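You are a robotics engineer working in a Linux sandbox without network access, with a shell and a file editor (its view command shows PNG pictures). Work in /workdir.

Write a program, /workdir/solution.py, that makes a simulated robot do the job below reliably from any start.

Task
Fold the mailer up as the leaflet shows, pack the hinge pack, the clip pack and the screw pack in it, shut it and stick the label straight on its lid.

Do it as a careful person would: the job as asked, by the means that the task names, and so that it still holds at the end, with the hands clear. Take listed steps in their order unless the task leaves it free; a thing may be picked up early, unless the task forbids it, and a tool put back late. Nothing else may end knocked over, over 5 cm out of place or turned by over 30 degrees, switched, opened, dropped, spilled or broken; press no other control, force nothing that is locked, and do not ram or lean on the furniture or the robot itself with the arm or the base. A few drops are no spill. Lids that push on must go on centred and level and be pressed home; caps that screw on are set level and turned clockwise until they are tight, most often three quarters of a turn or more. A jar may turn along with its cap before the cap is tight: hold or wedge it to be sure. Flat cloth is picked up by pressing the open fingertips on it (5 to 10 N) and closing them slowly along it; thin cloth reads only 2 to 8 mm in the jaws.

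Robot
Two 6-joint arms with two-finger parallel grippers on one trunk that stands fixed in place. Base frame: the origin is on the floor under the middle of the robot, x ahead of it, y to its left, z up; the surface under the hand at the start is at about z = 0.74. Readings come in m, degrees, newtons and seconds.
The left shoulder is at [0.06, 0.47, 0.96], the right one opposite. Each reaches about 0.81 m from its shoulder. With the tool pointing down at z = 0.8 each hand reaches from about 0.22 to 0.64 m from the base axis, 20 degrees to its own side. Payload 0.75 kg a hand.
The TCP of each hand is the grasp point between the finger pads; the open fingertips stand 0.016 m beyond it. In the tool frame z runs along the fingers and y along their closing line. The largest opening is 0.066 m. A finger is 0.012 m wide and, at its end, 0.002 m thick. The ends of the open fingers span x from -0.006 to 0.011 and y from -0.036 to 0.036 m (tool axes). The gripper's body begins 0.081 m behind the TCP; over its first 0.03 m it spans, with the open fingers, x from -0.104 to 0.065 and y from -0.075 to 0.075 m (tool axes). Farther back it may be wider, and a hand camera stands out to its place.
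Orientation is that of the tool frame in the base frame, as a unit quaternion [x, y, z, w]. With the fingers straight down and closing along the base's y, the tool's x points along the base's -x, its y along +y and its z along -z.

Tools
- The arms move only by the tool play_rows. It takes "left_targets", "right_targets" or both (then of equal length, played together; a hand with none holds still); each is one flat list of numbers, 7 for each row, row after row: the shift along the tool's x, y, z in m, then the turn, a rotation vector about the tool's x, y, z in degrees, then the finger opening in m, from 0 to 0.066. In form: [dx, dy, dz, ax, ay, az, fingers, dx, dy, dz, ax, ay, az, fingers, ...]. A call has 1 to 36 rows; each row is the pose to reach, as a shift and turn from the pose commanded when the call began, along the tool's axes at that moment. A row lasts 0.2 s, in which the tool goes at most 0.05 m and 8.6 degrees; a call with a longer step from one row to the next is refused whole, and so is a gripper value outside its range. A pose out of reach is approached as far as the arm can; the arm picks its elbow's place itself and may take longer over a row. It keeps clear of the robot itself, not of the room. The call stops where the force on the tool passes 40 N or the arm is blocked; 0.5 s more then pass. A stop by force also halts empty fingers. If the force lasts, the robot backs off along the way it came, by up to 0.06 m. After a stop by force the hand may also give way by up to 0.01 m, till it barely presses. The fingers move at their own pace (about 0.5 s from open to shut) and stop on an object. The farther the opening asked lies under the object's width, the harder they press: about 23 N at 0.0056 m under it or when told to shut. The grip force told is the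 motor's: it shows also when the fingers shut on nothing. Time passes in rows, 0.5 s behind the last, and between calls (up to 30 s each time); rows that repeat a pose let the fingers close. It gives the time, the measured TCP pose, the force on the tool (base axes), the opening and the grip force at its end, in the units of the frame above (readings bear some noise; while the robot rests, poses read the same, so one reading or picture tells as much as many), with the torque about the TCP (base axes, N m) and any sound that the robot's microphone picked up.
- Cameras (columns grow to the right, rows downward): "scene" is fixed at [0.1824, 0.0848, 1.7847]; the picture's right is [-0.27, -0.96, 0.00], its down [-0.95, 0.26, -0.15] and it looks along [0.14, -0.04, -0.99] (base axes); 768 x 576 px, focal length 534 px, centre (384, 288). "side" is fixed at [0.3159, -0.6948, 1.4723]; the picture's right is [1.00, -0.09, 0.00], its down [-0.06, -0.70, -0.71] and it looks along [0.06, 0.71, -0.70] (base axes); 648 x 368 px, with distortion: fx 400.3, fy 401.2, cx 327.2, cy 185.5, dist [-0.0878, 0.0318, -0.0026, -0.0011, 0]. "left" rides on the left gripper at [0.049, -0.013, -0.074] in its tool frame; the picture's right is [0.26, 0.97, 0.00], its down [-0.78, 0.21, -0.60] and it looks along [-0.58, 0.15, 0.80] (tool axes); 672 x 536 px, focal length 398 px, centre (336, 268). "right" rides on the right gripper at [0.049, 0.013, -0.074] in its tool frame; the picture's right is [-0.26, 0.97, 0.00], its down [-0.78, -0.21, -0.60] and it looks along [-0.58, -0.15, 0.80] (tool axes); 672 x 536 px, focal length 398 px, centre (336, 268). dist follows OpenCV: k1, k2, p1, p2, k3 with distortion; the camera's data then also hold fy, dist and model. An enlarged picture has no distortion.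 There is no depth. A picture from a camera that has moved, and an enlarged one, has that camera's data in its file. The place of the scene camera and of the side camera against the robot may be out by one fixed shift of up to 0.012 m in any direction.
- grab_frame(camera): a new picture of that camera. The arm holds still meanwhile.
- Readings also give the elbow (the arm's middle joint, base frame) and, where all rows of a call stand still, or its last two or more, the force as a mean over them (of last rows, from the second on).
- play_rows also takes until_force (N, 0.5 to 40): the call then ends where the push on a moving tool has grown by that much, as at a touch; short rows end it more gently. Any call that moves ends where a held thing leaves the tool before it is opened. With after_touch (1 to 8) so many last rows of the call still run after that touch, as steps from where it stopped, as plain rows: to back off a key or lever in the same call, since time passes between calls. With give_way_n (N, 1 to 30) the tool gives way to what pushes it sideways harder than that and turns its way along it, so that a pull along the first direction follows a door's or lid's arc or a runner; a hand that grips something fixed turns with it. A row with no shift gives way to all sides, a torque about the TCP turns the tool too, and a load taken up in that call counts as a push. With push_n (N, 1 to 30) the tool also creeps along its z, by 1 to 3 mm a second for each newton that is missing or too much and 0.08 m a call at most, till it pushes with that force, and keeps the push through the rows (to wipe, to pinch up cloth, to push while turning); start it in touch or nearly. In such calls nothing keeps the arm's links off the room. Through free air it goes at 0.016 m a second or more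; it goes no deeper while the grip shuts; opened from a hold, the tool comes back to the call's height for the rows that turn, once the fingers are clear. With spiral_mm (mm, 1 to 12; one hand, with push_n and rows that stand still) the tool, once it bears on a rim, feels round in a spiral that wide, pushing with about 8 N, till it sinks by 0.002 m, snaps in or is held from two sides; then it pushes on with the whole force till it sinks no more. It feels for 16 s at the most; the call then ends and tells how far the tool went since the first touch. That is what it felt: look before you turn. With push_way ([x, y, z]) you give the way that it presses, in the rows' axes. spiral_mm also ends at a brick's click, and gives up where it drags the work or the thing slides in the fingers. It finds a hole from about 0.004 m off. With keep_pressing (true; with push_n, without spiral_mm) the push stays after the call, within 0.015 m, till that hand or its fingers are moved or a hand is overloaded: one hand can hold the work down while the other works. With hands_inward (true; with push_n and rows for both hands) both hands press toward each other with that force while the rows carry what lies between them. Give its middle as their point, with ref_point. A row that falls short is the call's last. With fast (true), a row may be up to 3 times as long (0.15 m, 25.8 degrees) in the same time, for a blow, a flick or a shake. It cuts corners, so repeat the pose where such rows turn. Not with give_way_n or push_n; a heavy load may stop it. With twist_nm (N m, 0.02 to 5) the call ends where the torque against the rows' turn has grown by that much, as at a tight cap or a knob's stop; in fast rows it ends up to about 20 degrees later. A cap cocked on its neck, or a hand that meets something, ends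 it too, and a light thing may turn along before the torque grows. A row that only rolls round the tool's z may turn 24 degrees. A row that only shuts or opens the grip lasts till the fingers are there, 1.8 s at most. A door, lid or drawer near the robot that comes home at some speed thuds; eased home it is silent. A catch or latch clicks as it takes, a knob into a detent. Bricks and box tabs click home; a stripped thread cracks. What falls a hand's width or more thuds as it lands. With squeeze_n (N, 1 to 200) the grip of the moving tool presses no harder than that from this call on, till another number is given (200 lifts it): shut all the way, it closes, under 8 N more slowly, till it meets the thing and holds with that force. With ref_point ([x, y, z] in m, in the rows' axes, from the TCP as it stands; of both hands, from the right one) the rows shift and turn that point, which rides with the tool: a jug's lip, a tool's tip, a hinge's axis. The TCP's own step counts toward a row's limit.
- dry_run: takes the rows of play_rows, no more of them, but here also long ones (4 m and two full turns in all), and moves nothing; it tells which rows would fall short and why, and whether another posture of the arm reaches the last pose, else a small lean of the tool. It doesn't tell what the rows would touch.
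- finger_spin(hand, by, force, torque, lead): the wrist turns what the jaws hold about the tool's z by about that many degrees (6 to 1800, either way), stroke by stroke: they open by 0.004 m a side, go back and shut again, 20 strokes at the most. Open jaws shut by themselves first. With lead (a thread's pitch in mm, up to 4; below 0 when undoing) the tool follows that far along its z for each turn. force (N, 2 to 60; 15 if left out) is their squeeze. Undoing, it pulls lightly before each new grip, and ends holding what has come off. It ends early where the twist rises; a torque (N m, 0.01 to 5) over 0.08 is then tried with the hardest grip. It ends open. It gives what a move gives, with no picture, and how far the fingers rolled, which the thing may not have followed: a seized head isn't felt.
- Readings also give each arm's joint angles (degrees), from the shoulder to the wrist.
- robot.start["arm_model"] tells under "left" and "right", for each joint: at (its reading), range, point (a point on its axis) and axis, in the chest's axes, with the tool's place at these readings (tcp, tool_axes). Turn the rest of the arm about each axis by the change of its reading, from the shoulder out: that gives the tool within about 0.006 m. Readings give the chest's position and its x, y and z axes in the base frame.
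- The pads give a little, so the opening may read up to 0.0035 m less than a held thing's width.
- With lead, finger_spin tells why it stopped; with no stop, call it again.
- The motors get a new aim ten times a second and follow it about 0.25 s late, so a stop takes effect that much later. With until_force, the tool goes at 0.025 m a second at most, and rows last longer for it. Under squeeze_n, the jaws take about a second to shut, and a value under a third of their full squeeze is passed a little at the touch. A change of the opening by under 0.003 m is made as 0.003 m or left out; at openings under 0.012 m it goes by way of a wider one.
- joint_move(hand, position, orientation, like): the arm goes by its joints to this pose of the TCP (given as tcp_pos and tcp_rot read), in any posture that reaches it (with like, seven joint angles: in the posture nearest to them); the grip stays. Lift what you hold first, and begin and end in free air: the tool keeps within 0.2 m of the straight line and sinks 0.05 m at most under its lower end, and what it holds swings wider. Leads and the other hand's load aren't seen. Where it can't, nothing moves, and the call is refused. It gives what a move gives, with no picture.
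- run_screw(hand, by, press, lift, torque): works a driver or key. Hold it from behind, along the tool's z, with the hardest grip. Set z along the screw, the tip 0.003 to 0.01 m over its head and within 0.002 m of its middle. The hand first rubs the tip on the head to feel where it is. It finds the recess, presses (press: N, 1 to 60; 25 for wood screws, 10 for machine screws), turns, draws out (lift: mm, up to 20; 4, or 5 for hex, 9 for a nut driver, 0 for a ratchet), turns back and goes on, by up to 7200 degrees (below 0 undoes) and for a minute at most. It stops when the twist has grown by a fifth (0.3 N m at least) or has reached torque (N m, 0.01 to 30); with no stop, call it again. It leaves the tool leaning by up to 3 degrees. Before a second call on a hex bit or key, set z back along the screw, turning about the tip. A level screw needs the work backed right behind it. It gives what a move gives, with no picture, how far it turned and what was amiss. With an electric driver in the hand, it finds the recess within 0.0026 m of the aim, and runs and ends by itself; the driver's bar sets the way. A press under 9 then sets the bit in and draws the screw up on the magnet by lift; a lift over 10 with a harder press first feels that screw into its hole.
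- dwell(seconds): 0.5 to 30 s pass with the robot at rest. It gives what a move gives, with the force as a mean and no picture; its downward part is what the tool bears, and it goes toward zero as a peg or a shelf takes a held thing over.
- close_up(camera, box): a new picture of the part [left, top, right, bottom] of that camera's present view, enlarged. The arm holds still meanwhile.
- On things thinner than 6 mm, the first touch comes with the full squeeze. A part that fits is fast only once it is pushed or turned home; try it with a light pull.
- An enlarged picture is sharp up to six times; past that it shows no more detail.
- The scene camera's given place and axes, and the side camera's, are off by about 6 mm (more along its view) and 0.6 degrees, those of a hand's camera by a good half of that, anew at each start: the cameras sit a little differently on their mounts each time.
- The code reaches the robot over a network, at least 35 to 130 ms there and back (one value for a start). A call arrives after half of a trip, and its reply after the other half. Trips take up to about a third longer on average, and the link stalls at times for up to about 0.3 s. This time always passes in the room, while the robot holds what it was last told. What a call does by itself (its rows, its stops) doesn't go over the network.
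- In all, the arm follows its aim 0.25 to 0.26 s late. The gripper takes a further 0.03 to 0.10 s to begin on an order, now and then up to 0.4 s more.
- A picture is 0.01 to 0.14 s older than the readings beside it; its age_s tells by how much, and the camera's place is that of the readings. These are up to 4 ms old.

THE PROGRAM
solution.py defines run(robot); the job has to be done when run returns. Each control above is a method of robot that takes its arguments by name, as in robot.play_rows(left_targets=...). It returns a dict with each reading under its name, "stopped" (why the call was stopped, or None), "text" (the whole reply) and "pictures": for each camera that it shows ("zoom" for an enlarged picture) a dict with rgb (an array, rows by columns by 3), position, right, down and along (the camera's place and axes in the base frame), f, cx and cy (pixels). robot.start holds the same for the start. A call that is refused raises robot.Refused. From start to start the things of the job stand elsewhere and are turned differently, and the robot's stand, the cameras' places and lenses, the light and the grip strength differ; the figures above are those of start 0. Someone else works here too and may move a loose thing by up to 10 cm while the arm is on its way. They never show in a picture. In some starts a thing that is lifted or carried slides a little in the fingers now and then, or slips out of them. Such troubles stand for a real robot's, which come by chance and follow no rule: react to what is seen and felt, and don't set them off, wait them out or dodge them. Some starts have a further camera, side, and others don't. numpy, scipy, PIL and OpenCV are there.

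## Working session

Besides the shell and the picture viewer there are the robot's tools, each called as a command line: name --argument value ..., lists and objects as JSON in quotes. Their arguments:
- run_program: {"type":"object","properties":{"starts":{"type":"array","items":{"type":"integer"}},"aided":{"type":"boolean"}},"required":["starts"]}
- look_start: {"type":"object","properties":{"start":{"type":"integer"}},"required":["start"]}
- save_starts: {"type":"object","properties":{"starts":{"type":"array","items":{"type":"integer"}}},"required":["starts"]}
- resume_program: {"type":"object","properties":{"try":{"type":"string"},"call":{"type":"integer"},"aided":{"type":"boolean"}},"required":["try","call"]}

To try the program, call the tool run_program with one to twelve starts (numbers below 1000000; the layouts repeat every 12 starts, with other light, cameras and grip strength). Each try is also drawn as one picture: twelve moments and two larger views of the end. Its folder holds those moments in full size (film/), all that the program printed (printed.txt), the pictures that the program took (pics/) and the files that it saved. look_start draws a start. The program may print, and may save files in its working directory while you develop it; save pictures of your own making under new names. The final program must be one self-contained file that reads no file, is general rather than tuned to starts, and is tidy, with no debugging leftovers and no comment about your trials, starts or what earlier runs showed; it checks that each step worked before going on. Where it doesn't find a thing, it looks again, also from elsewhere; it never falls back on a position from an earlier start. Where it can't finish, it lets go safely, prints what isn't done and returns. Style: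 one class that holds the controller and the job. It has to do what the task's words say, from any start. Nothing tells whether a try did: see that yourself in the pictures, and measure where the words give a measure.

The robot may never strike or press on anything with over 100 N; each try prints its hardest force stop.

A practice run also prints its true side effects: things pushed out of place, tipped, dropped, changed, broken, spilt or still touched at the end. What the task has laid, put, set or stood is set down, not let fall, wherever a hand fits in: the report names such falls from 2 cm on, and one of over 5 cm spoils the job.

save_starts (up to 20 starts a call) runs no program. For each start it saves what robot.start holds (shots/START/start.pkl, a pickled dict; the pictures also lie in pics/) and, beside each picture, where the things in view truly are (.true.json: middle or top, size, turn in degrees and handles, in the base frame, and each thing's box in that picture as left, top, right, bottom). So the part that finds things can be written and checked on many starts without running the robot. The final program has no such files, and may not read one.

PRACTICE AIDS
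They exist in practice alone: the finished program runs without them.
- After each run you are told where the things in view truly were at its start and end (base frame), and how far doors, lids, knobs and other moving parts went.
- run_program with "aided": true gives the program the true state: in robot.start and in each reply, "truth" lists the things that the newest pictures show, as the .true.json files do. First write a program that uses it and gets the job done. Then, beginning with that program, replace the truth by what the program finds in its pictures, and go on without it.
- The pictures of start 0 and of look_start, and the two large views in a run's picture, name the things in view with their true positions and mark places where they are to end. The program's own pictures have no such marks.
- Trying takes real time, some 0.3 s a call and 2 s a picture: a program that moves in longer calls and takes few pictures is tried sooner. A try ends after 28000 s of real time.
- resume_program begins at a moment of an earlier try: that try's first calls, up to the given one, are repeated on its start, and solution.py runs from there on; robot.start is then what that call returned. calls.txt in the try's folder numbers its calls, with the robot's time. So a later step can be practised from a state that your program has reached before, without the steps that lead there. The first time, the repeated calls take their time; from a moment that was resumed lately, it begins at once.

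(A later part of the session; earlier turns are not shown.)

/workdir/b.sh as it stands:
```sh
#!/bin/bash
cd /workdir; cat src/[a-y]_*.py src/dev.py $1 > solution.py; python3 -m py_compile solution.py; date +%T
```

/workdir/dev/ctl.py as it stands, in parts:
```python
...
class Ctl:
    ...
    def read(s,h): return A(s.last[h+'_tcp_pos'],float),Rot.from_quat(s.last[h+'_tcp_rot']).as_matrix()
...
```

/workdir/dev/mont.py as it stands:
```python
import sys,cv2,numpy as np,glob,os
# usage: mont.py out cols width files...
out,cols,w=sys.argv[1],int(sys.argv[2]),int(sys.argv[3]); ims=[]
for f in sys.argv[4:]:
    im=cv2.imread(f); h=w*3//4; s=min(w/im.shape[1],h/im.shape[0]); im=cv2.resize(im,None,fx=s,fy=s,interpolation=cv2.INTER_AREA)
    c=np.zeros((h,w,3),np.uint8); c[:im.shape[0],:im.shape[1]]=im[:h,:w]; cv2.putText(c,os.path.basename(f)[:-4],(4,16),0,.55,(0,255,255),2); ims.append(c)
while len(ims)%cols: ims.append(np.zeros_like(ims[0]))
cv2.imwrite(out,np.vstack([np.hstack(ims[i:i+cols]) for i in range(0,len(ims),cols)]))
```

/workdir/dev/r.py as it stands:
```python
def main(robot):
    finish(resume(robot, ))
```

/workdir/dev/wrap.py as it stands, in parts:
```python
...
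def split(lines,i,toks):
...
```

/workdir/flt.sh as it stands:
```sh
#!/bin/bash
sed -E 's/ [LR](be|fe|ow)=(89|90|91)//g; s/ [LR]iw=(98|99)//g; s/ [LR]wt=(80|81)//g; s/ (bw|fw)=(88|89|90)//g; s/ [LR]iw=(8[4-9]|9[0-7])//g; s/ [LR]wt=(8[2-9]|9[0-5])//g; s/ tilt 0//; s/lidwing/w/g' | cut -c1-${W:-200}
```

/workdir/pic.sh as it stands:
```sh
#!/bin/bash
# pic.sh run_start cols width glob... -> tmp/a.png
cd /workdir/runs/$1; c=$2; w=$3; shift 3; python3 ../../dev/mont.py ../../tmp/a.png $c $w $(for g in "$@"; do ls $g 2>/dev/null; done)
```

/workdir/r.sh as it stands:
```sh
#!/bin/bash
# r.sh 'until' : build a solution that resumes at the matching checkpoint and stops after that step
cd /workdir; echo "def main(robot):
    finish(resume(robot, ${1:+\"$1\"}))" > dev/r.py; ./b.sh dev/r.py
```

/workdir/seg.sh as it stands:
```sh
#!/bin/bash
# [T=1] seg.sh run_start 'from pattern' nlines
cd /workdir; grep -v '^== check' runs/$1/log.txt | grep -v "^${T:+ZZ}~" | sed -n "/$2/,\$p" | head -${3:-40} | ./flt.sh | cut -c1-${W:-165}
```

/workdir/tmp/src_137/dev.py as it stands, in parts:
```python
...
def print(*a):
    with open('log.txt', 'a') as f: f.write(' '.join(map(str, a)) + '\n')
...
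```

```bash
cd /workdir && sed -n 80,145p src/dev.py; cat dev/full.py dev/t5.py; cat tmp/*main*.py 2>/dev/null | head -30
```

```text
for m_,n_ in ((-1,'left'),(1,'right')):
    for k_,t_ in (('front ear','front ear'),('back ear','back ear'),('wing','lid wing'),('outer','outer wall'),('top','wall top'),('inner','inner wall')): NAMES[k_,m_]=n_+' '+t_
def _true(s): return {k:s.T['mailer '+n]['now'] for k,n in NAMES.items() if 'mailer '+n in s.T and s.T['mailer '+n]['t']>=s.now['t']-.01}
Dev.true=_true
def _keep(s,name,view,doubt=()):
    s.k+=1; cv2.imwrite(f's{s.k:03d}_{name}.png',view.rgb[:,:,::-1])
    dump(dict(hid=s.hidden(view),doubt=doubt,view=view,T=s.T,true=s.true(),origin=s.origin,yaw=s.yaw,folds=dict(s.folds),table=s.table),f'g{s.k:03d}_{name}.pkl')
Dev.keep=_keep
def load(robot,name='cal',run='024'):
    import glob
    F=[(abs(undump(f)['now']['t']-robot.start['t']),f) for f in glob.glob(f'/workdir/runs/{run}_start*/ck_{name}.pkl')]
    print('load',min(F)); return Dev(robot,load=min(F)[1])
def _fit(j,v,doubt=()):
    before=j.origin,j.yaw,dict(j.folds); j.lastview=None
    q=Job.fit(j,v,doubt); j.lastq=q
    if j.T:
        after=j.origin,j.yaw,j.folds; j.origin,j.yaw,j.folds=before
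        j.call("grab_frame",camera="scene"); j.keep('_'.join(map(nm,doubt))[:30] or 'look',v,doubt); j.origin,j.yaw,j.folds=after; j.state('look')
    else:
        j.k+=1; cv2.imwrite(f's{j.k:03d}_look.png',v.rgb[:,:,::-1])
        dump(dict(hid=j.hidden(v),doubt=doubt,view=v,T={},true={},origin=before[0],yaw=before[1],folds=before[2],table=j.table),f'g{j.k:03d}_look.pkl')
    T=j.true()
    print('     fit',round(q,3),j.origin[:2].round(1),round(j.yaw,1),' '.join(f"{nm(k)}={a:.0f}"+(f"({T[k]:.0f})" if k in T else '') for k,a in j.folds.items() if k in doubt or k in ('front','back') or (k[0] in ('top','inner') and ('outer',k[1]) in doubt)))
    return q
Dev.fit=_fit
def nm(k): return k if isinstance(k,str) else k[0].replace(' ear','E')+'LR'[k[1]>0]

class Enough(Exception): pass
def _attempts(j,what,tries):
    skip=getattr(j,'skip',None); first=0
    if getattr(j,'ending',0): raise Enough
    if skip: j.skip=None; first=int(skip[-1])
    if getattr(j,'until',None) and j.until in what: j.ending=1
    for a in range(first,tries):
        print('=====',what,a,j.n,j.now['t']); j.check(f'{what}{a}'.replace(' ','_')); yield a
Dev.attempts=_attempts
def _skipper(name):
    def f(j,*a,**k):
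        skip=getattr(j,'skip',None)
        if skip and not (name=='achieve' and a[0].replace(' ','_')==skip[:-1]): return
        return getattr(Job,name)(j,*a,**k)
    setattr(Dev,name,f)
for n_ in ('achieve','get_ready','view_room','make_room','locate'): _skipper(n_)
def resume(robot,until=None):
    import glob
    F=sorted((abs(float(l.split('t=')[1])-robot.start['t']),f,l.split()[2]) for f in glob.glob('/workdir/runs/*/log.txt') if f>'/workdir/runs/089' for l in open(f) if l.startswith('== checkpoint') and l.split()[2][-1].isdigit())
    T=robot.start['t']; G=[]
    for d,f,n in F:
        if d>40: break
        c=undump(os.path.dirname(f)+f'/ck_{n}.pkl'); L=open(os.path.dirname(f)+'/calls.txt').read().split('\n') if os.path.exists(os.path.dirname(f)+'/calls.txt') else []
        if any(l.startswith(f"{c['n']} {T:.1f} s") for l in L): G.append((d,os.path.dirname(f)+f'/ck_{n}.pkl',n))
    F=sorted(G,key=lambda g:g[1])[::-1]
    print('resume',F[0]); j=Dev(robot,load=F[0][1]); j.skip=F[0][2]; j.until=until; j.ending=0
    return j
def finish(j):
    try: j.work(); print('ALL DONE')
    except Enough: print('ENOUGH')
    except Trouble as t:
        print('NOT DONE',j.todo,t); j.let_go()
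    j.snap('end',size=400); j.check('end')
def graft(robot,ck,until=None):
    j=Dev(robot,load=f'/workdir/runs/{ck}.pkl'); j.now=robot.start if 'left_tcp_pos' in robot.start else j.now; j.skip=ck.split('ck_')[1]; j.until=until; j.ending=0
    j.adrift=set(HANDS); j.look('front','back'); return j
def main(robot):
    finish(Dev(robot))
def main(robot):
    s=171 if abs(robot.start['t']-570.4)<3 else 177
    j=graft(robot,f'132_start{s}/ck_the_left_side_wall0','left inner')
    j.look('front','back',('wing',-1)); finish(j)
```

```bash
cd /workdir && ./r.sh 'left inner'
```

```text
04:13:16
```

resume_program --try "137_start190" --call 412 --aided true

```text
start 190: the program ran to its end; ended at 908 s after 180 calls; force stops 2, the hardest at 41 N; side effects: none; picture: runs/138_start190/film.png
truly, at the start (base frame, m): mailer middle [0.409, -0.11, 0.741], turned 58.0 degrees; hinge pack middle [0.45, 0.251, 0.748], turned -151.0 degrees; mailer inside top [0.406, -0.108, 0.743], turned 58.0 degrees; clip pack middle [0.342, 0.339, 0.748], turned -58.0 degrees; screw pack middle [0.627, 0.353, 0.748], turned -71.0 degrees; label middle [0.432, -0.352, 0.815], turned -99.0 degrees; mailer right lid wing middle [0.327, 0.066, 0.741], turned to 0.0 degrees (shut 90.0, open 0.0); mailer left back ear middle [0.278, -0.169, 0.741], turned to 0.0 degrees (shut 90.0, open 0.0); mailer right back ear middle [0.403, 0.033, 0.741], turned to 0.0 degrees (shut 90.0, open 0.0); mailer back wall middle [0.339, -0.067, 0.741], turned to -0.0 degrees (shut 90.0, open 0.0); mailer left outer wall middle [0.343, -0.217, 0.741], turned to -0.0 degrees (shut 90.0, open 0.0); mailer left wall top middle [0.326, -0.243, 0.741], turned to 0.0 degrees (shut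 90.0, open 0.0); mailer left lid wing middle [0.215, -0.116, 0.741], turned to 0.0 degrees (shut 90.0, open 0.0); mailer lid middle [0.272, -0.025, 0.741], turned to -0.0 degrees (shut 90.0, open 0.0); mailer tuck flap middle [0.207, 0.015, 0.741], turned to -0.0 degrees (shut 90.0, open 0.0); mailer left inner wall middle [0.311, -0.269, 0.741], turned to 0.0 degrees (shut 90.0, open 0.0)
truly, at the end (base frame, m): mailer middle [0.394, -0.015, 0.741], turned -86.0 degrees; hinge pack middle [0.507, 0.293, 0.748], turned -151.0 degrees; mailer inside top [0.398, -0.015, 0.743], turned -86.0 degrees; clip pack middle [0.342, 0.339, 0.748], turned -58.0 degrees; screw pack middle [0.627, 0.353, 0.748], turned -71.0 degrees; label middle [0.432, -0.352, 0.815], turned -99.0 degrees; label feeder middle [0.472, -0.358, 0.777], turned -99.0 degrees; mailer right inner wall middle [0.409, -0.201, 0.742], turned to 0.5 degrees (shut 90.0, open 0.0); mailer right front ear middle [0.338, -0.135, 0.768], turned to -30.3 degrees (shut 90.0, open 0.0); mailer right wall top middle [0.406, -0.171, 0.742], turned to -0.5 degrees (shut 90.0, open 0.0); mailer right lid wing middle [0.463, -0.117, 0.85], turned to 0.1 degrees (shut 90.0, open 0.0); mailer left wall top middle [0.384, 0.119, 0.786], turned to 42.5 degrees (shut 90.0, open 0.0); mailer left lid wing middle [0.445, 0.096, 0.85], turned to 6.3 degrees (shut 90.0, open 0.0); mailer left inner wall middle [0.386, 0.095, 0.8], turned to 66.3 degrees (shut 90.0, open 0.0); mailer right outer wall middle [0.404, -0.14, 0.742], turned to 0.2 degrees (shut 90.0, open 0.0); mailer left outer wall middle [0.385, 0.101, 0.762], turned to 48.4 degrees (shut 90.0, open 0.0)
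truly, parts that move: mailer right lid wing turns from 90 (shut) to 0 (open) degrees: 0 at the start, 0 to 0.1 on the way, 0.1 at the end; mailer left back ear turns from 90 (shut) to 0 (open) degrees: 0 at the start, -25.8 to 141.5 on the way, 82 at the end; mailer right back ear turns from 90 (shut) to 0 (open) degrees: 0 at the start, -25.8 to 0.1 on the way, -11.4 at the end; mailer back wall turns from 90 (shut) to 0 (open) degrees: -0 at the start, -0 to 147 on the way, 86.8 at the end; mailer left outer wall turns from 90 (shut) to 0 (open) degrees: -0 at the start, -0 to 93.6 on the way, 48.4 at the end; mailer left wall top turns from 90 (shut) to 0 (open) degrees: 0 at the start, -1.4 to 75.9 on the way, 42.5 at the end; mailer left lid wing turns from 90 (shut) to 0 (open) degrees: 0 at the start, -0.6 to 30 on the way, 6.3 at the end; mailer lid turns from 90 (shut) to 0 (open) degrees: -0 at the start, -0.2 to 8.1 on the way, 0.3 at the end
```

```bash
cd /workdir; W=200 ./seg.sh 138_start190 '=====' 60; ls runs/138_start190 | head -70
```

```text
===== the left inner wall 0 412 641.4
  #1 held box [-0.  5.  2.] 1  bw=75 fw=79 lid=1 Rbe=-11 Rfe=-30
nudged t=658.4 l p=[-72.6  50.7  69.8] err=[-2.6  2.2  0.4] rot=[0.2 0.  0. ] op=0.0
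  #2  box [-1.  2.  2.] 2  fw=79 Lbe=88 Liw=18 Lw=-1 Lwt=36 Rbe=-11 Rfe=-30
nudged t=670.6 l p=[-73.1 -61.3  45.7] err=[ 2.9 -9.2 -2. ] rot=[-0.2  0.1 -0.8] op=0.0
  #3  box [-1.  3.  2.] 2  fw=92 Lbe=84 Liw=18 Low=48 Lwt=36 Rbe=-11 Rfe=-30
tip [-93.58   0.    82.23]
  #4 rolled box [-1.  3.  2.] 2  fw=92 Lbe=93 Lfe=96 Liw=44 Lwt=66 Rbe=-11 Rfe=-30
STOP 439 stopped in row 9 (left hand): the held thing left the tool; the commanded pose is now the measured one
  #5 down box [-0.  4.  2.] 1  fw=92 Low=88 Lwt=76 Rbe=-11 Rfe=-30
STOP 445 stopped in row 2 (left hand): the held thing left the tool; the commanded pose is now the measured one
  #6 pinched box [-0.  4.  2.] 1  fw=91 Liw=110 Lwt=70 Rbe=-11 Rfe=-30
  #7 pushed box [-0.  4.  2.] 1  fw=91 Liw=109 Lwt=71 Rbe=-11 Rfe=-30
  #8 locked box [-0.  4.  2.] 1  Lbe=82 Liw=75 Lw=6 Low=45 Lwt=47 Rbe=-11 Rfe=-30
clicks 0
  #9 look box [-1.  4.  2.] 0  Liw=65 Lw=6 Low=47 Lwt=42 Rfe=-30
     fit 0.923 [391.1 -14.7] -87.3 front=93 back=85 outerL=46(47) topL=50(42) innerL=49(65)
===== the left inner wall 1 471 723.9
  #10 held box [-1.  4.  2.] 0  bw=86 fw=91 Rbe=-11 Rfe=-30
nudged t=740.4 l p=[-71.   51.7  71.2] err=[-1.   3.3  1.9] rot=[ 0.7 -0.2  0.4] op=0.0
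  #11  box [-1.  2.  2.] 1  fw=91 Lbe=88 Liw=65 Lw=2 Lwt=42 Rbe=-11 Rfe=-30
nudged t=753.1 l p=[-73.6 -59.8  46.3] err=[ 2.4 -7.7 -1.4] rot=[-0.3  0.1 -0.6] op=0.0
  #12  box [-1.  3.  2.] 1  fw=92 Lbe=84 Liw=65 Low=47 Lwt=42 Rbe=-11 Rfe=-30
tip [-92.19   0.    78.26]
  #13 rolled box [-1.  3.  2.] 1  Liw=55 Lw=6 Lwt=68 Rbe=-11 Rfe=-30
STOP 497 stopped in row 8 (left hand): the force on the tool passed its limit at 40 N (the readings are from after the stop); the commanded pose is now the measured one
Trouble with the left inner wall: stopped in row 8 (left hand): the force on the tool passed its limit at 40 N (the readings are from after the stop); the commanded pose is now the measured one
  #14 look box [-0.  5.  2.] 0  Liw=56 Lw=6 Low=50 Lwt=42 Rfe=-30
     fit 0.934 [390.2 -15.4] -86.5 front=93 back=84 outerL=50(50) topL=47(42) innerL=43(56)
===== the left inner wall 2 504 776.5
  #15 held box [-0.  5.  2.] 0  bw=86 fw=92 Rbe=-11 Rfe=-30
nudged t=790.3 l p=[-71.2  53.4  70.9] err=[-1.2  4.9  1.5] rot=[ 0.5 -0.   0.5] op=0.0
  #16  box [-1.  3.  2.] 1  fw=92 Lbe=88 Liw=56 Lwt=42 Rbe=-11 Rfe=-30
nudged t=803.1 l p=[-73.2 -59.9  46.5] err=[ 2.8 -7.9 -1.2] rot=[-0.4  0.1 -0.9] op=0.0
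  #17  box [-1.  3.  2.] 1  fw=92 Lbe=84 Liw=56 Low=49 Lwt=42 Rbe=-11 Rfe=-30
tip [-92.86   0.    84.62]
  #18 rolled box [-1.  3.  2.] 0  fw=92 Liw=53 Lwt=71 Rbe=-11 Rfe=-30
STOP 529 stopped in row 8 (left hand): the force on the tool passed its limit at 41 N (the readings are from after the stop); the commanded pose is now the measured one
Trouble with the left inner wall: stopped in row 8 (left hand): the force on the tool passed its limit at 41 N (the readings are from after the stop); the commanded pose is now the measured one
  #19 look box [-0.  5.  2.] 1  Liw=56 Lw=6 Low=50 Lwt=42 Rfe=-30
     fit 0.94 [389.4 -15.7] -85.5 front=93 back=84 outerL=50(50) topL=47(42) innerL=44(56)
===== the left inner wall 3 536 829.4
  #20 held box [-0.  5.  2.] 1  bw=86 fw=92 Rbe=-11 Rfe=-30
nudged t=845.1 l p=[-71.3  50.7  70.7] err=[-1.3  2.3  1.3] rot=[ 0.5  0.  -0.2] op=0.0
  #21  box [-2.  2.  2.] 2  fw=92 Lbe=88 Liw=56 Lw=1 Lwt=42 Rbe=-11 Rfe=-30
nudged t=858.6 l p=[-74.  -59.1  45.7] err=[ 2. -7. -2.] rot=[-0.5  0.2 -0.6] op=0.0
  #22  box [-0.  4.  2.] 1  fw=92 Lbe=84 Liw=56 Low=49 Lwt=42 Rbe=-11 Rfe=-30
tip [-92.33   0.    84.02]
  #23 rolled box [-0.  4.  2.] 1  fw=92 Liw=74 Lwt=47 Rbe=-11 Rfe=-30
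  #24 down box [-0.  4.  2.] 1  fw=92 Low=88 Lwt=64 Rbe=-11 Rfe=-30
  #25 pinched box [-0.  5.  2.] 1  fw=92 Liw=112 Lwt=68 Rbe=-11 Rfe=-30
  #26 pushed box [-0.  5.  2.] 0  fw=92 Liw=111 Lwt=69 Rbe=-11 Rfe=-30
  #27 locked box [-0.  5.  2.] 0  fw=92 Lbe=82 Liw=75 Lw=6 Low=46 Lwt=46 Rfe=-30
clicks 0
  #28 look box [-0.  4.  2.] 0  Liw=66 Lw=6 Low=48 Lwt=42 Rfe=-30
     fit 0.938 [389.9 -15.3] -85.8 front=93 back=85 outerL=48(48) topL=48(42) innerL=51(66)
NOT DONE the left inner wall 4 tries did not do it
  #29 end box [-0.  4.  2.] 0  Liw=66 Lw=6 Low=48 Lwt=42 Rfe=-30
calls.txt
ck_end.pkl
ck_the_left_inner_wall0.pkl
ck_the_left_inner_wall1.pkl
ck_the_left_inner_wall2.pkl
ck_the_left_inner_wall3.pkl
film
film.png
g009_outerL.pkl
g014_outerL.pkl
g019_outerL.pkl
g028_outerL.pkl
log.txt
pics
printed.txt
s001_held_right.png
s001_held_scene.png
s001_held_side.png
s002__scene.png
s002__side.png
s003__scene.png
s003__side.png
s004_rolled_scene.png
s004_rolled_side.png
s005_down_scene.png
s005_down_side.png
s006_pinched_scene.png
s006_pinched_side.png
s007_pushed_scene.png
s007_pushed_side.png
s008_locked_scene.png
s008_locked_side.png
s009_outerL.png
s010_held_right.png
s010_held_scene.png
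s010_held_side.png
s011__scene.png
s011__side.png
s012__scene.png
s012__side.png
s013_rolled_scene.png
s013_rolled_side.png
s014_outerL.png
s015_held_right.png
s015_held_scene.png
s015_held_side.png
s016__scene.png
s016__side.png
s017__scene.png
s017__side.png
s018_rolled_scene.png
s018_rolled_side.png
s019_outerL.png
s020_held_right.png
s020_held_scene.png
s020_held_side.png
s021__scene.png
s021__side.png
s022__scene.png
s022__side.png
s023_rolled_scene.png
s023_rolled_side.png
s024_down_scene.png
s024_down_side.png
s025_pinched_scene.png
s025_pinched_side.png
s026_pushed_scene.png
s026_pushed_side.png
s027_locked_scene.png
s027_locked_side.png
```

```bash
cd /workdir && ./pic.sh 138_start190 4 480 's00[3-8]*_s*.png'
```

```text
(no output)
```

View /workdir/tmp/a.png

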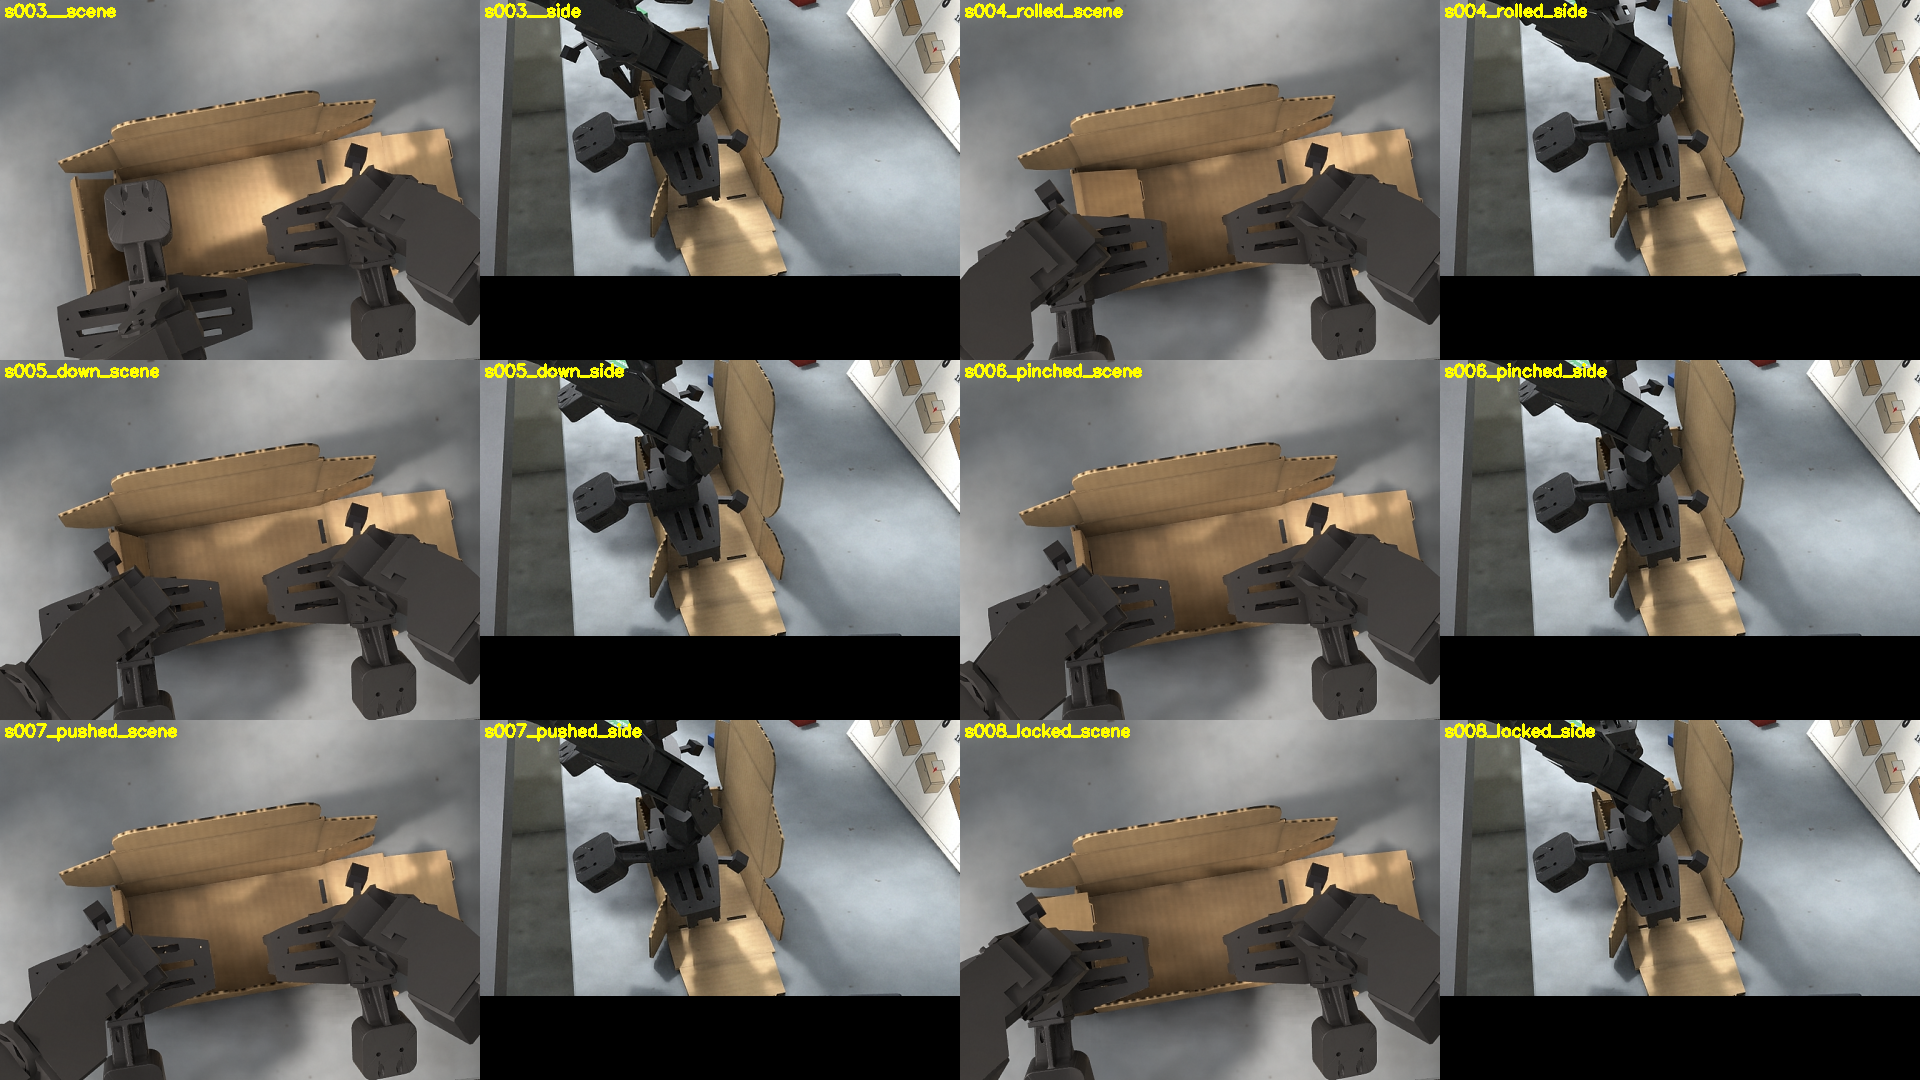

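```bash
cd /workdir && for f in $(grep -l ' pinched box' runs/*/log.txt | sort | tail -22); do echo "--- $f"; grep -E ' (rolled|down|pinched|pushed) box|^clicks' $f | sed -E 's/box \[[^]]*\] -?[0-9]+ ?(tilt)?//; s/R[bf]e=-[0-9]+//g; s/  #[0-9]+ //' | tr '\n' '|' | cut -c1-420; echo; done
```

```text
--- runs/050_start4/log.txt
  ## rolled  0  fw=73 Lbe=96 Lfe=96 Liw=106 Low=92 Lwt=36  |  ## pinched  0  fw=73 Lbe=96 Lfe=96 Liw=105 Low=92 Lwt=36  |

--- runs/054_start4/log.txt
  ## rolled  0  fw=81 Lbe=90 Lfe=90 Liw=105 Low=90 Lwt=69  |  ## pinched  1  fw=82 Lbe=90 Lfe=90 Liw=112 Low=90 Lwt=68  |

--- runs/082_start4/log.txt
  ## pinched  0  bw=89 fw=90 Llidwing=88 lid=53 Rfe=90 Riw=96 Rlidwing=89 Row=90 Rwt=83 tuckflap=118|  ## pinched  0  bw=91 fw=89 Liw=98 Llidwing=89 Lwt=81 lid=91 Riw=86 Rlidwing=89 Row=90 Rwt=94 tuckflap=88|

--- runs/083_start4/log.txt
  ## pinched  0  bw=91 fw=89 Llidwing=89 Lwt=81 lid=91 Rfe=90 Riw=94 Rlidwing=89 Row=90 Rwt=86 tuckflap=88|

--- runs/084_start4/log.txt
  ## pinched  0  fw=90 Llidwing=88 lid=53 Rbe=91 Rfe=90 Riw=96 Rlidwing=89 Row=90 Rwt=83 tuckflap=117|

--- runs/088_start4/log.txt
  ## pinched  0  bw=89 fw=90 Llidwing=88 lid=52 Rfe=90 Riw=97 Rlidwing=89 Row=90 Rwt=82 tuckflap=116|

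--- runs/094_start10/log.txt
rolled  0  fw=88 Lbe=96 Lfe=102 Liw=25 Low=91 Lwt=84  |down  0  fw=88 Lbe=90 Lfe=90 Liw=62 Low=90 Lwt=96  |pinched  0  fw=86 Lbe=90 Lfe=90 Liw=103 Low=90 Lwt=77  |pushed  0  fw=88 Lbe=90 Lfe=90 Liw=100 Low=90 Lwt=80  |clicks 2|rolled  0  Lbe=89 Lfe=89 Liw=88 Low=90 Lwt=92 Rbe=95 Rfe=91 Riw=26 Row=90 Rwt=82|down  0  Lbe=89 Lfe=89 Liw=88 Low=90 Lwt=92 Rbe=92 Rfe=90 Riw=60 Row=90 Rwt=98|pinched  0  Lbe=89 Lfe=89 Liw=88 

--- runs/094_start6/log.txt
rolled  0  fw=90 Lbe=92 Lfe=92 Liw=12 Low=90 Lwt=98  |down  0  fw=90 Lbe=89 Lfe=89 Liw=64 Low=89 Lwt=95  |pinched  0  fw=90 Lbe=90 Lfe=90 Liw=103 Low=90 Lwt=77  |pushed  0  fw=90 Lbe=90 Lfe=90 Liw=101 Low=90 Lwt=79  |clicks 2|rolled  0  Lbe=90 Lfe=90 Liw=99 Low=90 Lwt=80 Rbe=95 Rfe=95 Riw=30 Row=91 Rwt=77|down  0  Lbe=90 Lfe=90 Liw=99 Low=90 Lwt=80 Rbe=90 Rfe=90 Riw=61 Row=89 Rwt=98|pinched  0  Lbe=90 Lfe=90 Liw=99 L

--- runs/094_start7/log.txt
rolled  0  Lbe=93 Lfe=93 Liw=27 Llidwing=7 Low=90 Lwt=84  |down  0  fw=88 Lbe=89 Lfe=89 Liw=60 Low=89 Lwt=98  |pinched  0  fw=87 Lbe=90 Lfe=90 Liw=108 Low=90 Lwt=72  |pushed  0  fw=87 Lbe=90 Lfe=90 Liw=100 Low=90 Lwt=80  |clicks 2|rolled  0  Lbe=90 Lfe=90 Liw=98 Low=90 Lwt=81 Rbe=94 Rfe=97 Riw=36 Row=91 Rwt=72|down  0  Lbe=90 Lfe=90 Liw=98 Low=90 Lwt=81 Rbe=93 Rfe=93 Riw=59 Row=90 Rwt=99|pinched  0  Lbe=90 Lfe=90 Liw

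--- runs/094_start8/log.txt
rolled  0  fw=89 Lbe=93 Lfe=94 Liw=97 Low=91 Lwt=21  |down  0  fw=89 Lbe=90 Lfe=90 Liw=136 Low=90 Lwt=20  |pinched  0  fw=89 Lbe=90 Lfe=90 Liw=121 Low=90 Lwt=58  |pushed  0  fw=89 Lbe=90 Lfe=90 Liw=120 Low=90 Lwt=60  |clicks 0|

--- runs/094_start9/log.txt
rolled  0  fw=87 Lbe=93 Lfe=93 Liw=20 Low=90 Lwt=89  |down  0  fw=87 Lbe=92 Lfe=91 Liw=59 Low=90 Lwt=98  |pinched  0  fw=87 Lbe=90 Lfe=90 Liw=101 Low=90 Lwt=80  |pushed  0  fw=87 Lbe=90 Lfe=90 Liw=100 Low=90 Lwt=80  |clicks 2|rolled  0  Lbe=90 Lfe=90 Liw=99 Low=90 Lwt=81 Rbe=93 Rfe=94 Riw=27 Row=90 Rwt=80|down  0  Lbe=90 Lfe=90 Liw=99 Low=90 Lwt=81 Rbe=92 Rfe=93 Riw=58 Row=90 Rwt=99|pinched  0  Lbe=90 Lfe=90 Liw=99 L

--- runs/095_start9/log.txt
pinched  0  fw=90 Llidwing=95 lid=54 Rbe=90 Rfe=90 Riw=86 Rlidwing=101 Row=90 Rwt=93 tuckflap=113|

--- runs/096_start8/log.txt
rolled  0  fw=88 Lbe=92 Lfe=93 Liw=107 Low=90 Lwt=10  |down  0  fw=88 Lbe=90 Lfe=90 Liw=138 Low=90 Lwt=15  |pinched  0  fw=89 Lbe=90 Lfe=90 Liw=122 Low=90 Lwt=58  |pushed  0  fw=89 Lbe=90 Lfe=90 Liw=119 Low=90 Lwt=60  |clicks 0|rolled  0  fw=88 Lbe=89 Lfe=89 Liw=82 Low=86 Lwt=34  |down  0  fw=88 Lbe=89 Lfe=89 Liw=115 Low=89 Lwt=45  |pinched  0  fw=88 Lbe=90 Lfe=90 Liw=120 Low=90 Lwt=59  |pushed  0  fw=88 Lbe=90 Lfe=9

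--- runs/098_start8/log.txt
rolled  0  fw=89 Lbe=94 Lfe=94 Liw=19 Low=91 Lwt=89  |down  0  fw=89 Lbe=92 Lfe=92 Liw=59 Low=90 Lwt=99  |pinched  0  fw=88 Lbe=90 Lfe=90 Liw=107 Low=90 Lwt=73  |pushed  0  fw=88 Lbe=90 Lfe=90 Liw=100 Low=90 Lwt=80  |clicks 2|

--- runs/104_start36/log.txt
rolled  0  fw=81 Lbe=124 Lfe=104 Liw=24 Low=92 Lwt=76  |rolled  0  fw=80 Lbe=115 Lfe=100 Liw=36 Low=92 Lwt=71  |down  0  fw=80 Lbe=89 Lfe=89 Liw=90 Low=89 Lwt=68  |pinched  0  fw=82 Lbe=90 Lfe=90 Liw=111 Low=90 Lwt=69  |pushed  0  fw=82 Lbe=90 Lfe=90 Liw=110 Low=90 Lwt=70  |clicks 0|rolled  0  fw=83 Lbe=90 Lfe=90 Liw=72 Low=90 Lwt=46  |down  0  fw=83 Lbe=89 Lfe=89 Liw=97 Low=88 Lwt=63  |pinched  0  fw=83 Lbe=90 Lfe=9

--- runs/106_start36/log.txt
rolled  0  fw=87 Lbe=95 Lfe=97 Liw=21 Low=91 Lwt=86  |down  0  fw=87 Lbe=92 Lfe=90 Liw=58 Low=90 Lwt=98  |pinched  0  fw=87 Lbe=90 Lfe=90 Liw=108 Low=90 Lwt=72  |pushed  0  fw=87 Lbe=90 Lfe=90 Liw=100 Low=90 Lwt=80  |clicks 2|

--- runs/127_start86/log.txt
pinched  0  fw=90 Llidwing=99 lid=52 Rbe=90 Rfe=90 Riw=85 Rlidwing=102 Row=90 Rwt=95 tuckflap=117|

--- runs/128_start86/log.txt
rolled  0  fw=90 Lbe=94 Lfe=95 Liw=23 Low=91 Lwt=86  |down  0  fw=90 Lbe=92 Lfe=90 Liw=58 Low=90 Lwt=98  |pinched  0  fw=90 Lbe=90 Lfe=90 Liw=109 Low=90 Lwt=71  |pushed  0  fw=90 Lbe=90 Lfe=90 Liw=100 Low=90 Lwt=81  |clicks 2|

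--- runs/129_start86/log.txt
rolled  0  fw=90 Lbe=94 Lfe=95 Liw=22 Low=91 Lwt=87  |down  0  fw=90 Lbe=92 Lfe=92 Liw=59 Low=90 Lwt=98  |pinched  0  fw=90 Lbe=90 Lfe=90 Liw=109 Low=90 Lwt=71  |pushed  0  fw=90 Lbe=90 Lfe=90 Liw=100 Low=90 Lwt=81  |clicks 2|

--- runs/135_start171/log.txt
rolled  0  fw=92 Lbe=99 Lfe=105 Liw=47 Low=91 Lwt=61   Row=1|down  0  fw=92 Lbe=89 Lfe=90 Liw=106 Low=89 Lwt=42  |pinched  0  fw=92 Lbe=89 Lfe=90 Liw=114 Low=90 Lwt=44  |pushed  0  fw=92 Lbe=89 Lfe=90 Liw=113 Low=90 Lwt=52  |clicks 0|rolled  0  Lbe=91 Lfe=93 Liw=62 Llidwing=40 Low=91 Lwt=63  |rolled  0  fw=92 Lbe=90 Lfe=90 Liw=81 Low=90 Lwt=41  |down  0  fw=92 Lbe=89 Lfe=89 Liw=105 Low=89 Lwt=55  |pinched  0  fw=92 L

--- runs/136_start171/log.txt
rolled  0  fw=92 Lbe=90 Lfe=90 Liw=37 Low=90 Lwt=67  |down  0  fw=91 Lbe=89 Lfe=89 Liw=60 Low=89 Lwt=98  |pinched  0  fw=91 Lbe=90 Lfe=90 Liw=107 Low=90 Lwt=73  |pushed  0  fw=91 Lbe=90 Lfe=90 Liw=99 Low=90 Lwt=81  |clicks 2|

--- runs/138_start190/log.txt
rolled  0  fw=92 Lbe=93 Lfe=96 Liw=44 Low=91 Lwt=66  |down  0  fw=92 Lbe=89 Lfe=89 Liw=86 Low=88 Lwt=76  |pinched  0  fw=91 Lbe=90 Lfe=90 Liw=110 Low=90 Lwt=70  |pushed  0  fw=91 Lbe=90 Lfe=90 Liw=109 Low=90 Lwt=71  |clicks 0|rolled  0  Lbe=90 Lfe=90 Liw=55 Llidwing=6 Low=90 Lwt=68  |rolled  0  fw=92 Lbe=90 Lfe=90 Liw=53 Low=90 Lwt=71  |rolled  0  fw=92 Lbe=90 Lfe=90 Liw=74 Low=90 Lwt=47  |down  0  fw=92 Lbe=89 Lfe=8
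```

```bash
cd /workdir && python3 - <<'E'
import glob,re
import numpy as np
rows=[]
for d in sorted(glob.glob('runs/137_start*')+glob.glob('runs/130_start*')+glob.glob('runs/12[0-9]_start*')+glob.glob('runs/11[3-9]_start*')):
    try: L=open(d+'/log.txt').read().split('\n')
    except: continue
    step='';o={}
    for l in L:
        if l.startswith('====='): step=' '.join(l.split()[1:-2])
        m=re.search(r'fit [\d.]+ .*front=(\d+) back=(\d+)',l)
        if m and step.startswith('the front wall'): o['f']=int(m[1])
        if m and step.startswith('the back wall'): o['f2']=int(m[1]); o['b']=int(m[2])
        if m and step=='the left side wall 0': o['f3']=int(m[1]); o['b3']=int(m[2])
        m=re.search(r'nudged .* p=\[([^]]*)\] err=\[([^]]*)\]',l)
        if m and step=='the left inner wall 0':
            p=list(map(float,m[1].split())); 
            if p[1]<0: o['nf']=p[1:]
            else: o['nb']=p[1:]
        if l.startswith('clicks') and step=='the left inner wall 0': o['c']=l.split()[1]
    if 'nf' in o: rows.append(o); print(d[5:],' '.join(f'{k}={v}' for k,v in o.items())) if d>'runs/130' else 0
for k in ('f','f2','b'): 
    v=[r[k] for r in rows if k in r]; print(k,np.unique(v,return_counts=True))
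v=np.array([r['nf'] for r in rows]); print(len(v),v.mean(0),v.std(0),v.min(0),v.max(0))
print([ (r.get('f2'),r.get('b')) for r in rows if r.get('c')!='2'])
E
```

```text
130_start160 f=91 f2=91 b=87 f3=90 b3=83 nb=[50.9, 70.9] nf=[-60.4, 45.4] c=2
130_start161 f=92 f2=92 b=87 f3=91 b3=84 nb=[51.8, 70.4] nf=[-59.5, 47.0] c=2
130_start162 f=89 f2=87 b=86 f3=88 b3=83 nb=[52.4, 70.3] nf=[-60.3, 46.2] c=2
130_start163 f=89 f2=89 b=88 f3=89 b3=83 nb=[51.4, 71.4] nf=[-60.5, 47.5] c=2
130_start164 f=91 f2=91 b=86 f3=90 b3=82 nb=[50.4, 70.7] nf=[-61.0, 46.5] c=2
130_start165 f=91 f2=91 b=87 f3=90 b3=84 nb=[52.8, 70.5] nf=[-59.7, 47.0] c=2
130_start166 f=89 f2=89 b=88 f3=89 b3=86 nb=[53.3, 71.2] nf=[-60.2, 46.8] c=2
130_start95 f=91 f2=92 b=88 f3=90 b3=85 nb=[51.6, 71.0] nf=[-59.9, 46.1] c=2
130_start96 f=89 f2=89 b=89 f3=88 b3=85 nb=[51.8, 69.5] nf=[-61.9, 46.7] c=2
130_start97 f=90 f2=89 b=86 f3=89 b3=83 nb=[52.8, 70.6] nf=[-58.9, 45.1] c=2
130_start98 f=93 f2=91 b=89 f3=92 b3=84 nb=[52.2, 70.4] nf=[-61.3, 46.7] c=2
130_start99 f=93 f2=93 b=87 f3=91 b3=83 nb=[52.7, 71.0] nf=[-60.6, 46.7] c=2
137_start179 f=91 f2=89 b=89 f3=81 b3=78 nb=[52.3, 70.8] nf=[-60.4, 46.3] c=2
137_start180 f=91 f2=91 b=89 f3=80 b3=76 nb=[52.5, 70.5] nf=[-59.7, 45.4] c=2
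137_start181 f=94 f2=90 b=91 f3=83 b3=78 nb=[52.4, 72.1] nf=[-61.3, 47.3] c=2
137_start182 f=89 f2=89 b=88 f3=78 b3=75 nb=[52.5, 70.3] nf=[-59.5, 47.1] c=2
137_start183 f=90 f2=90 b=88 f3=80 b3=76 nb=[52.0, 70.1] nf=[-59.5, 45.6] c=2
137_start184 f=94 f2=94 b=88 f3=84 b3=77 nb=[50.9, 70.1] nf=[-60.3, 45.8] c=2
137_start185 f=92 f2=90 b=90 f3=81 b3=80 nb=[54.0, 70.8] nf=[-59.6, 46.4] c=2
137_start186 f=93 f2=93 b=87 f3=82 b3=75 nb=[52.9, 70.7] nf=[-61.1, 46.8] c=2
137_start187 f=92 f2=92 b=87 f3=81 b3=76 nb=[52.1, 71.7] nf=[-61.0, 47.1] c=2
137_start188 f=90 f2=89 b=88 f3=79 b3=74 nb=[51.9, 70.9] nf=[-59.5, 47.1] c=2
137_start189 f=94 f2=90 b=90 f3=83 b3=79 nb=[52.3, 70.3] nf=[-59.6, 46.3] c=2
137_start190 f=94 f2=93 b=87 f3=81 b3=75 nb=[51.9, 70.6] nf=[-60.6, 46.0] c=0
f (array([89, 90, 91, 92, 93, 94, 95]), array([ 5, 11, 14,  9, 12,  5,  2]))
f2 (array([86, 87, 89, 90, 91, 92, 93, 94]), array([ 1,  1,  9, 11, 16,  8,  8,  4]))
b (array([86, 87, 88, 89, 90, 91]), array([ 4, 17, 21, 11,  4,  1]))
58 [-60.15344828  46.42241379] [0.86207759 0.5863514 ] [-61.9  45.1] [-57.4  47.5]
[(86, 89), (93, 87)]
```

```bash
cd /workdir && cat src/g_shut.py; cat dev/reach.py | head -50
```

```text
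    # ------------------------------------------------------------------ the lid
    def crease_wing(self, h, angle):
        """Pushes a wing over while the other hand, astride the front wall, presses on the floor."""
        holder, stops = OTHER[h], []
        for y, z, pitch in ((-62, 85, 72), (-61, 28, 75), (-65, 13, 86), (-66, 3, 90)):
            place, tool = posed(holder, (0, y, z), 90, pitch, 82)
            stops.append((place, turn("y", 7 * SIDE[holder]) @ tool, 56))
        self.fly(**{holder: stops[0]})
        self.settle(holder, within=3)
        self.go(holder, *stops[1:3], step=15)
        self.settle(holder, within=1.5)
        self.go(holder, stops[3], (None, None, None, -22 * UP), step=6)
        self.ang('held')
        self.push_over(h, ("wing", SIDE[h]), WING, angle, 14, 7)
        self.go(holder, (None, None, None, 0 * UP), *stops[2::-1], step=15)

    def crease_tuck(self, h, angle):
        """Clamps the tuck flap by its corner and turns it about its crease."""
        def stop(angle, opening, back=0):
            axes, shift, _ = panels({**self.folds, "tuck": angle})["tuck"]
            place, tool = posed(h, (52, 238, 1.5), 208, 0, -90)
            return axes @ (place - back * tool[:, 2]) + shift, axes @ tool, opening

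        start, rest = self.folds["tuck"], SET * angle
        self.fly(**{h: stop(start, 36, 60)})
        self.go(h, stop(start, 36), step=20)
        self.settle(h, within=1.5)
        self.go(h, stop(start, 0), (None,), squeeze_n=12)
        self.ang('clamped')
        self.go(h, *[(*stop(a, 0), [0, 0.8, 0]) for a in np.linspace(start, angle, 20)[1:]])
        self.call("dwell", seconds=4)
        self.ang('tuck')
        self.go(h, *[(*stop(a, 0), 0 * UP) for a in np.linspace(angle, rest, 8)[1:]])
        self.go(h, stop(rest, 26), (None,), stop(rest, 26, 60))
        self.folds["tuck"] = rest

    def shut_stops(self, h, keys):
        stops = []
        for lid, y, pitch, opening, push_y, push_z in keys:
            tool = turn("y", 14 * SIDE[h]) @ pointing(90, pitch, -90 * SIDE[h])
            far = spot({"back": 91, "lid": lid - 1}, "lid", -8 * SIDE[h], y, 0)
            stops.append((far - opening / 2 * tool[:, 1] * np.sign(tool[1, 1]), tool, opening, A([0, push_y, push_z])))
        return stops

    def pinch_stop(self, h, lid, tuck):
        """The stop at which the fingertips hold lid and tuck flap at these angles."""
        folds = {"back": 91, "lid": lid - 1, "tuck": tuck}
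        _, y, z = spot(folds, "lid", 0, 176, 0) - spot(folds, "tuck", 0, 254, 0)
        pitch = 92 - np.degrees(np.arctan2(z, y))
        return self.shut_stops(h, [(lid, 176, pitch, min(66, np.hypot(y, z)), -0.2, -0.3 - (lid - 46) / 12)])[0]

    def tuck_in(self, h, most):
        """Tips the lid forward and pinches the tuck flap in, to that angle, as it nears the front wall.

        Till then the other hand holds the mailer by its side wall's top, in front of the wing."""
        holder, tipped = OTHER[h], self.folds["lid"] > 35
        self.press(16, inward=[-1.3 * SIDE[holder], 0, 0], **{holder: (*posed(holder, (90, -32, 61), 180, 24), 28)})
        self.ang('held')
        stops = self.shut_stops(h, STRADDLE[1:2] if tipped else TIP_LID)
        self.fly(**{h: (stops[0][0] + 55 * UP, *stops[0][1:3])})
        self.go(h, stops[0], step=20)
        for stop in stops[1:]:
            self.go(h, stop, step=8)
            if self.lag(h)[2] > 14:
                raise Trouble("the lid does not go down")
        if not tipped:
            self.call("dwell", seconds=8)
            self.ang('tipped')
        self.go(h, *self.shut_stops(h, STRADDLE[2:] if tipped else STRADDLE), step=12)
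        self.ang('rest')
        for tuck in np.linspace(72, most, 8):
            place, tool, opening, push = self.pinch_stop(h, 47, tuck)
            self.go(h, (place, tool, None, push), (place, tool, opening), squeeze_n=20)
        self.ang('pinched')
        self.go(h, self.pinch_stop(h, 54, most), self.pinch_stop(h, 61, most), step=5)
        self.ang('61')
        self.release(holder, up=8)
        self.back_off(holder)
        self.ang('free')
        self.go(h, self.pinch_stop(h, 66, most - 3), self.pinch_stop(h, 70, most - 10), step=5)
        self.ang('70')

    def shut_lid(self, h, attempt):
        """Gets the tuck flap behind the front wall and presses the lid home."""
        stops = self.shut_stops(h, PRESS_LID)
        if self.folds["lid"] < 68:
            self.tuck_in(h, 128 + 4 * attempt)
        else:
            stops = stops[2:]
            self.fly(**{h: (stops[0][0] + 50 * UP, *stops[0][1:3])})
        self.go(h, *stops, step=5)
        self.call("dwell", seconds=8)
        self.ang('shut')
        self.release(h, up=50)
        self.folds.update(LID_STATES[-1])

    def look_aside(self, panel, y, z, pitch):
        """Measures a crease from the left side, as a view from above does not show how high its panel stands."""
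        self.fly(left=(*posed("left", (190, y, z), 180, pitch), 66))
        self.call("dwell", seconds=0.5)
        frame = self.origin, self.yaw
        self.fit(self.hand_view("left"), [panel])
        self.origin, self.yaw = frame
        return self.folds[panel]

    def lid_is_shut(self):
        self.folds.update(LID_STATES[-1])
        self.look_aside("lid", -25, 135, 55)
        self.look()
        return self.folds["lid"] > 82
exec(open('/workdir/dev/off.py').read())
import copy
class K(Job):
    def __init__(s,where,yaw=-90,folds={}):
        super().__init__(NoRobot(0)); s.origin=A([*where,740.]); s.yaw=yaw; s.folds.update(folds); s.adrift=set(); s.rec=[]; s.park(*HANDS); s.rec=[]
    def call(s,name,**a): return {'stopped':None,'text':''}
    def joints(s,h): return s.goal[h] if h in s.goal else super().joints(h)
    def opening(s,h): return s.grip[h]
    def ang(s,*a): pass
    show=ang
    def route(s,h,place,tool,grip=None,load=None):
        s.reach(h,place,tool)
        q=s.reach(h,place,tool)
        if q is None: raise Trouble('reach')
        return [(q,s.grip[h] if grip is None else grip,np.zeros(3))]
    def play(s,plans,ways=None,**o):
        for h,p in plans.items():
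            for r in p: s.rec.append((h,r[0]))
            s.goal[h],s.grip[h],s.push[h]=p[-1]
W={'front':91,'back':88}
E2={**W,**{(n,m):85 for n in EARS for m in (-1,1)}}
L={**E2,**side_folds(-1,(90,90,90))}; T={**L,**side_folds(1,(90,90,90))}
def held(h,f):
    def g(j): j.hold_end(h); f(j)
    return g
STEPS={'low':(LEFT_WORK,{**E2,**side_folds(-1,(50,33,74))},held('right',lambda j:j.close_side('left',0))),'lowR':(RIGHT_WORK,{**L,**side_folds(1,(50,33,74))},held('left',lambda j:j.close_side('right',0))),'dab':(LABEL_WORK,T,lambda j:j.dab_label('left')),'lift':(HOME,{},lambda j:j.lift_back(0)),'front':(LEFT_WORK,{'back':46},lambda j:j.raise_front()),'back':(LEFT_WORK,{'back':46,'front':91},lambda j:j.crease_back(0)),
'earsL':(LEFT_WORK,W,held('right',lambda j:j.fold_ears('left',0))),'sideL':(LEFT_WORK,E2,held('right',lambda j:(j.raise_side('left',0),j.close_side('left',0)))),
'earsR':(RIGHT_WORK,{**W,**side_folds(-1,(90,90,90))},held('left',lambda j:j.fold_ears('right',0))),'sideR':(RIGHT_WORK,L,held('left',lambda j:(j.raise_side('right',0),j.close_side('right',0)))),
'tuck':(RIGHT_WORK,T,lambda j:j.crease_tuck('left',116)),'wingL':(RIGHT_WORK,T,lambda j:j.crease_wing('left',170)),'wingR':(RIGHT_WORK,T,lambda j:j.crease_wing('right',170)),'shut':(RIGHT_WORK,T,lambda j:j.shut_lid('left',0))}
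if __name__=='__main__':
  print=builtins.print
  for name,(where,folds,f) in STEPS.items():
    if sys.argv[1:] and name not in sys.argv[1:]: continue
    o=[]
    for d in [(0,0,0),(12,0,0),(-12,0,0),(0,12,0),(0,-12,0),(0,0,5),(0,0,-5),(10,10,7),(10,-10,-7)]:
        j=K(where+d[:2],-90+d[2],folds); sv=sys.stdout; sys.stdout=open(os.devnull,'w')
        try: f(j); Q=A([q for h,q in j.rec]); r=f"{Q[:,2].min():3.0f}/{abs(Q[:,4]).min():2.0f}/{np.delete(np.minimum(Q-JOINT_MIN,JOINT_MAX-Q),2,1).min():2.0f}"
        except Trouble as t: r='   FAIL  '
        sys.stdout=sv; o.append(r)
    print(f'{name:6}',' '.join(o))
```

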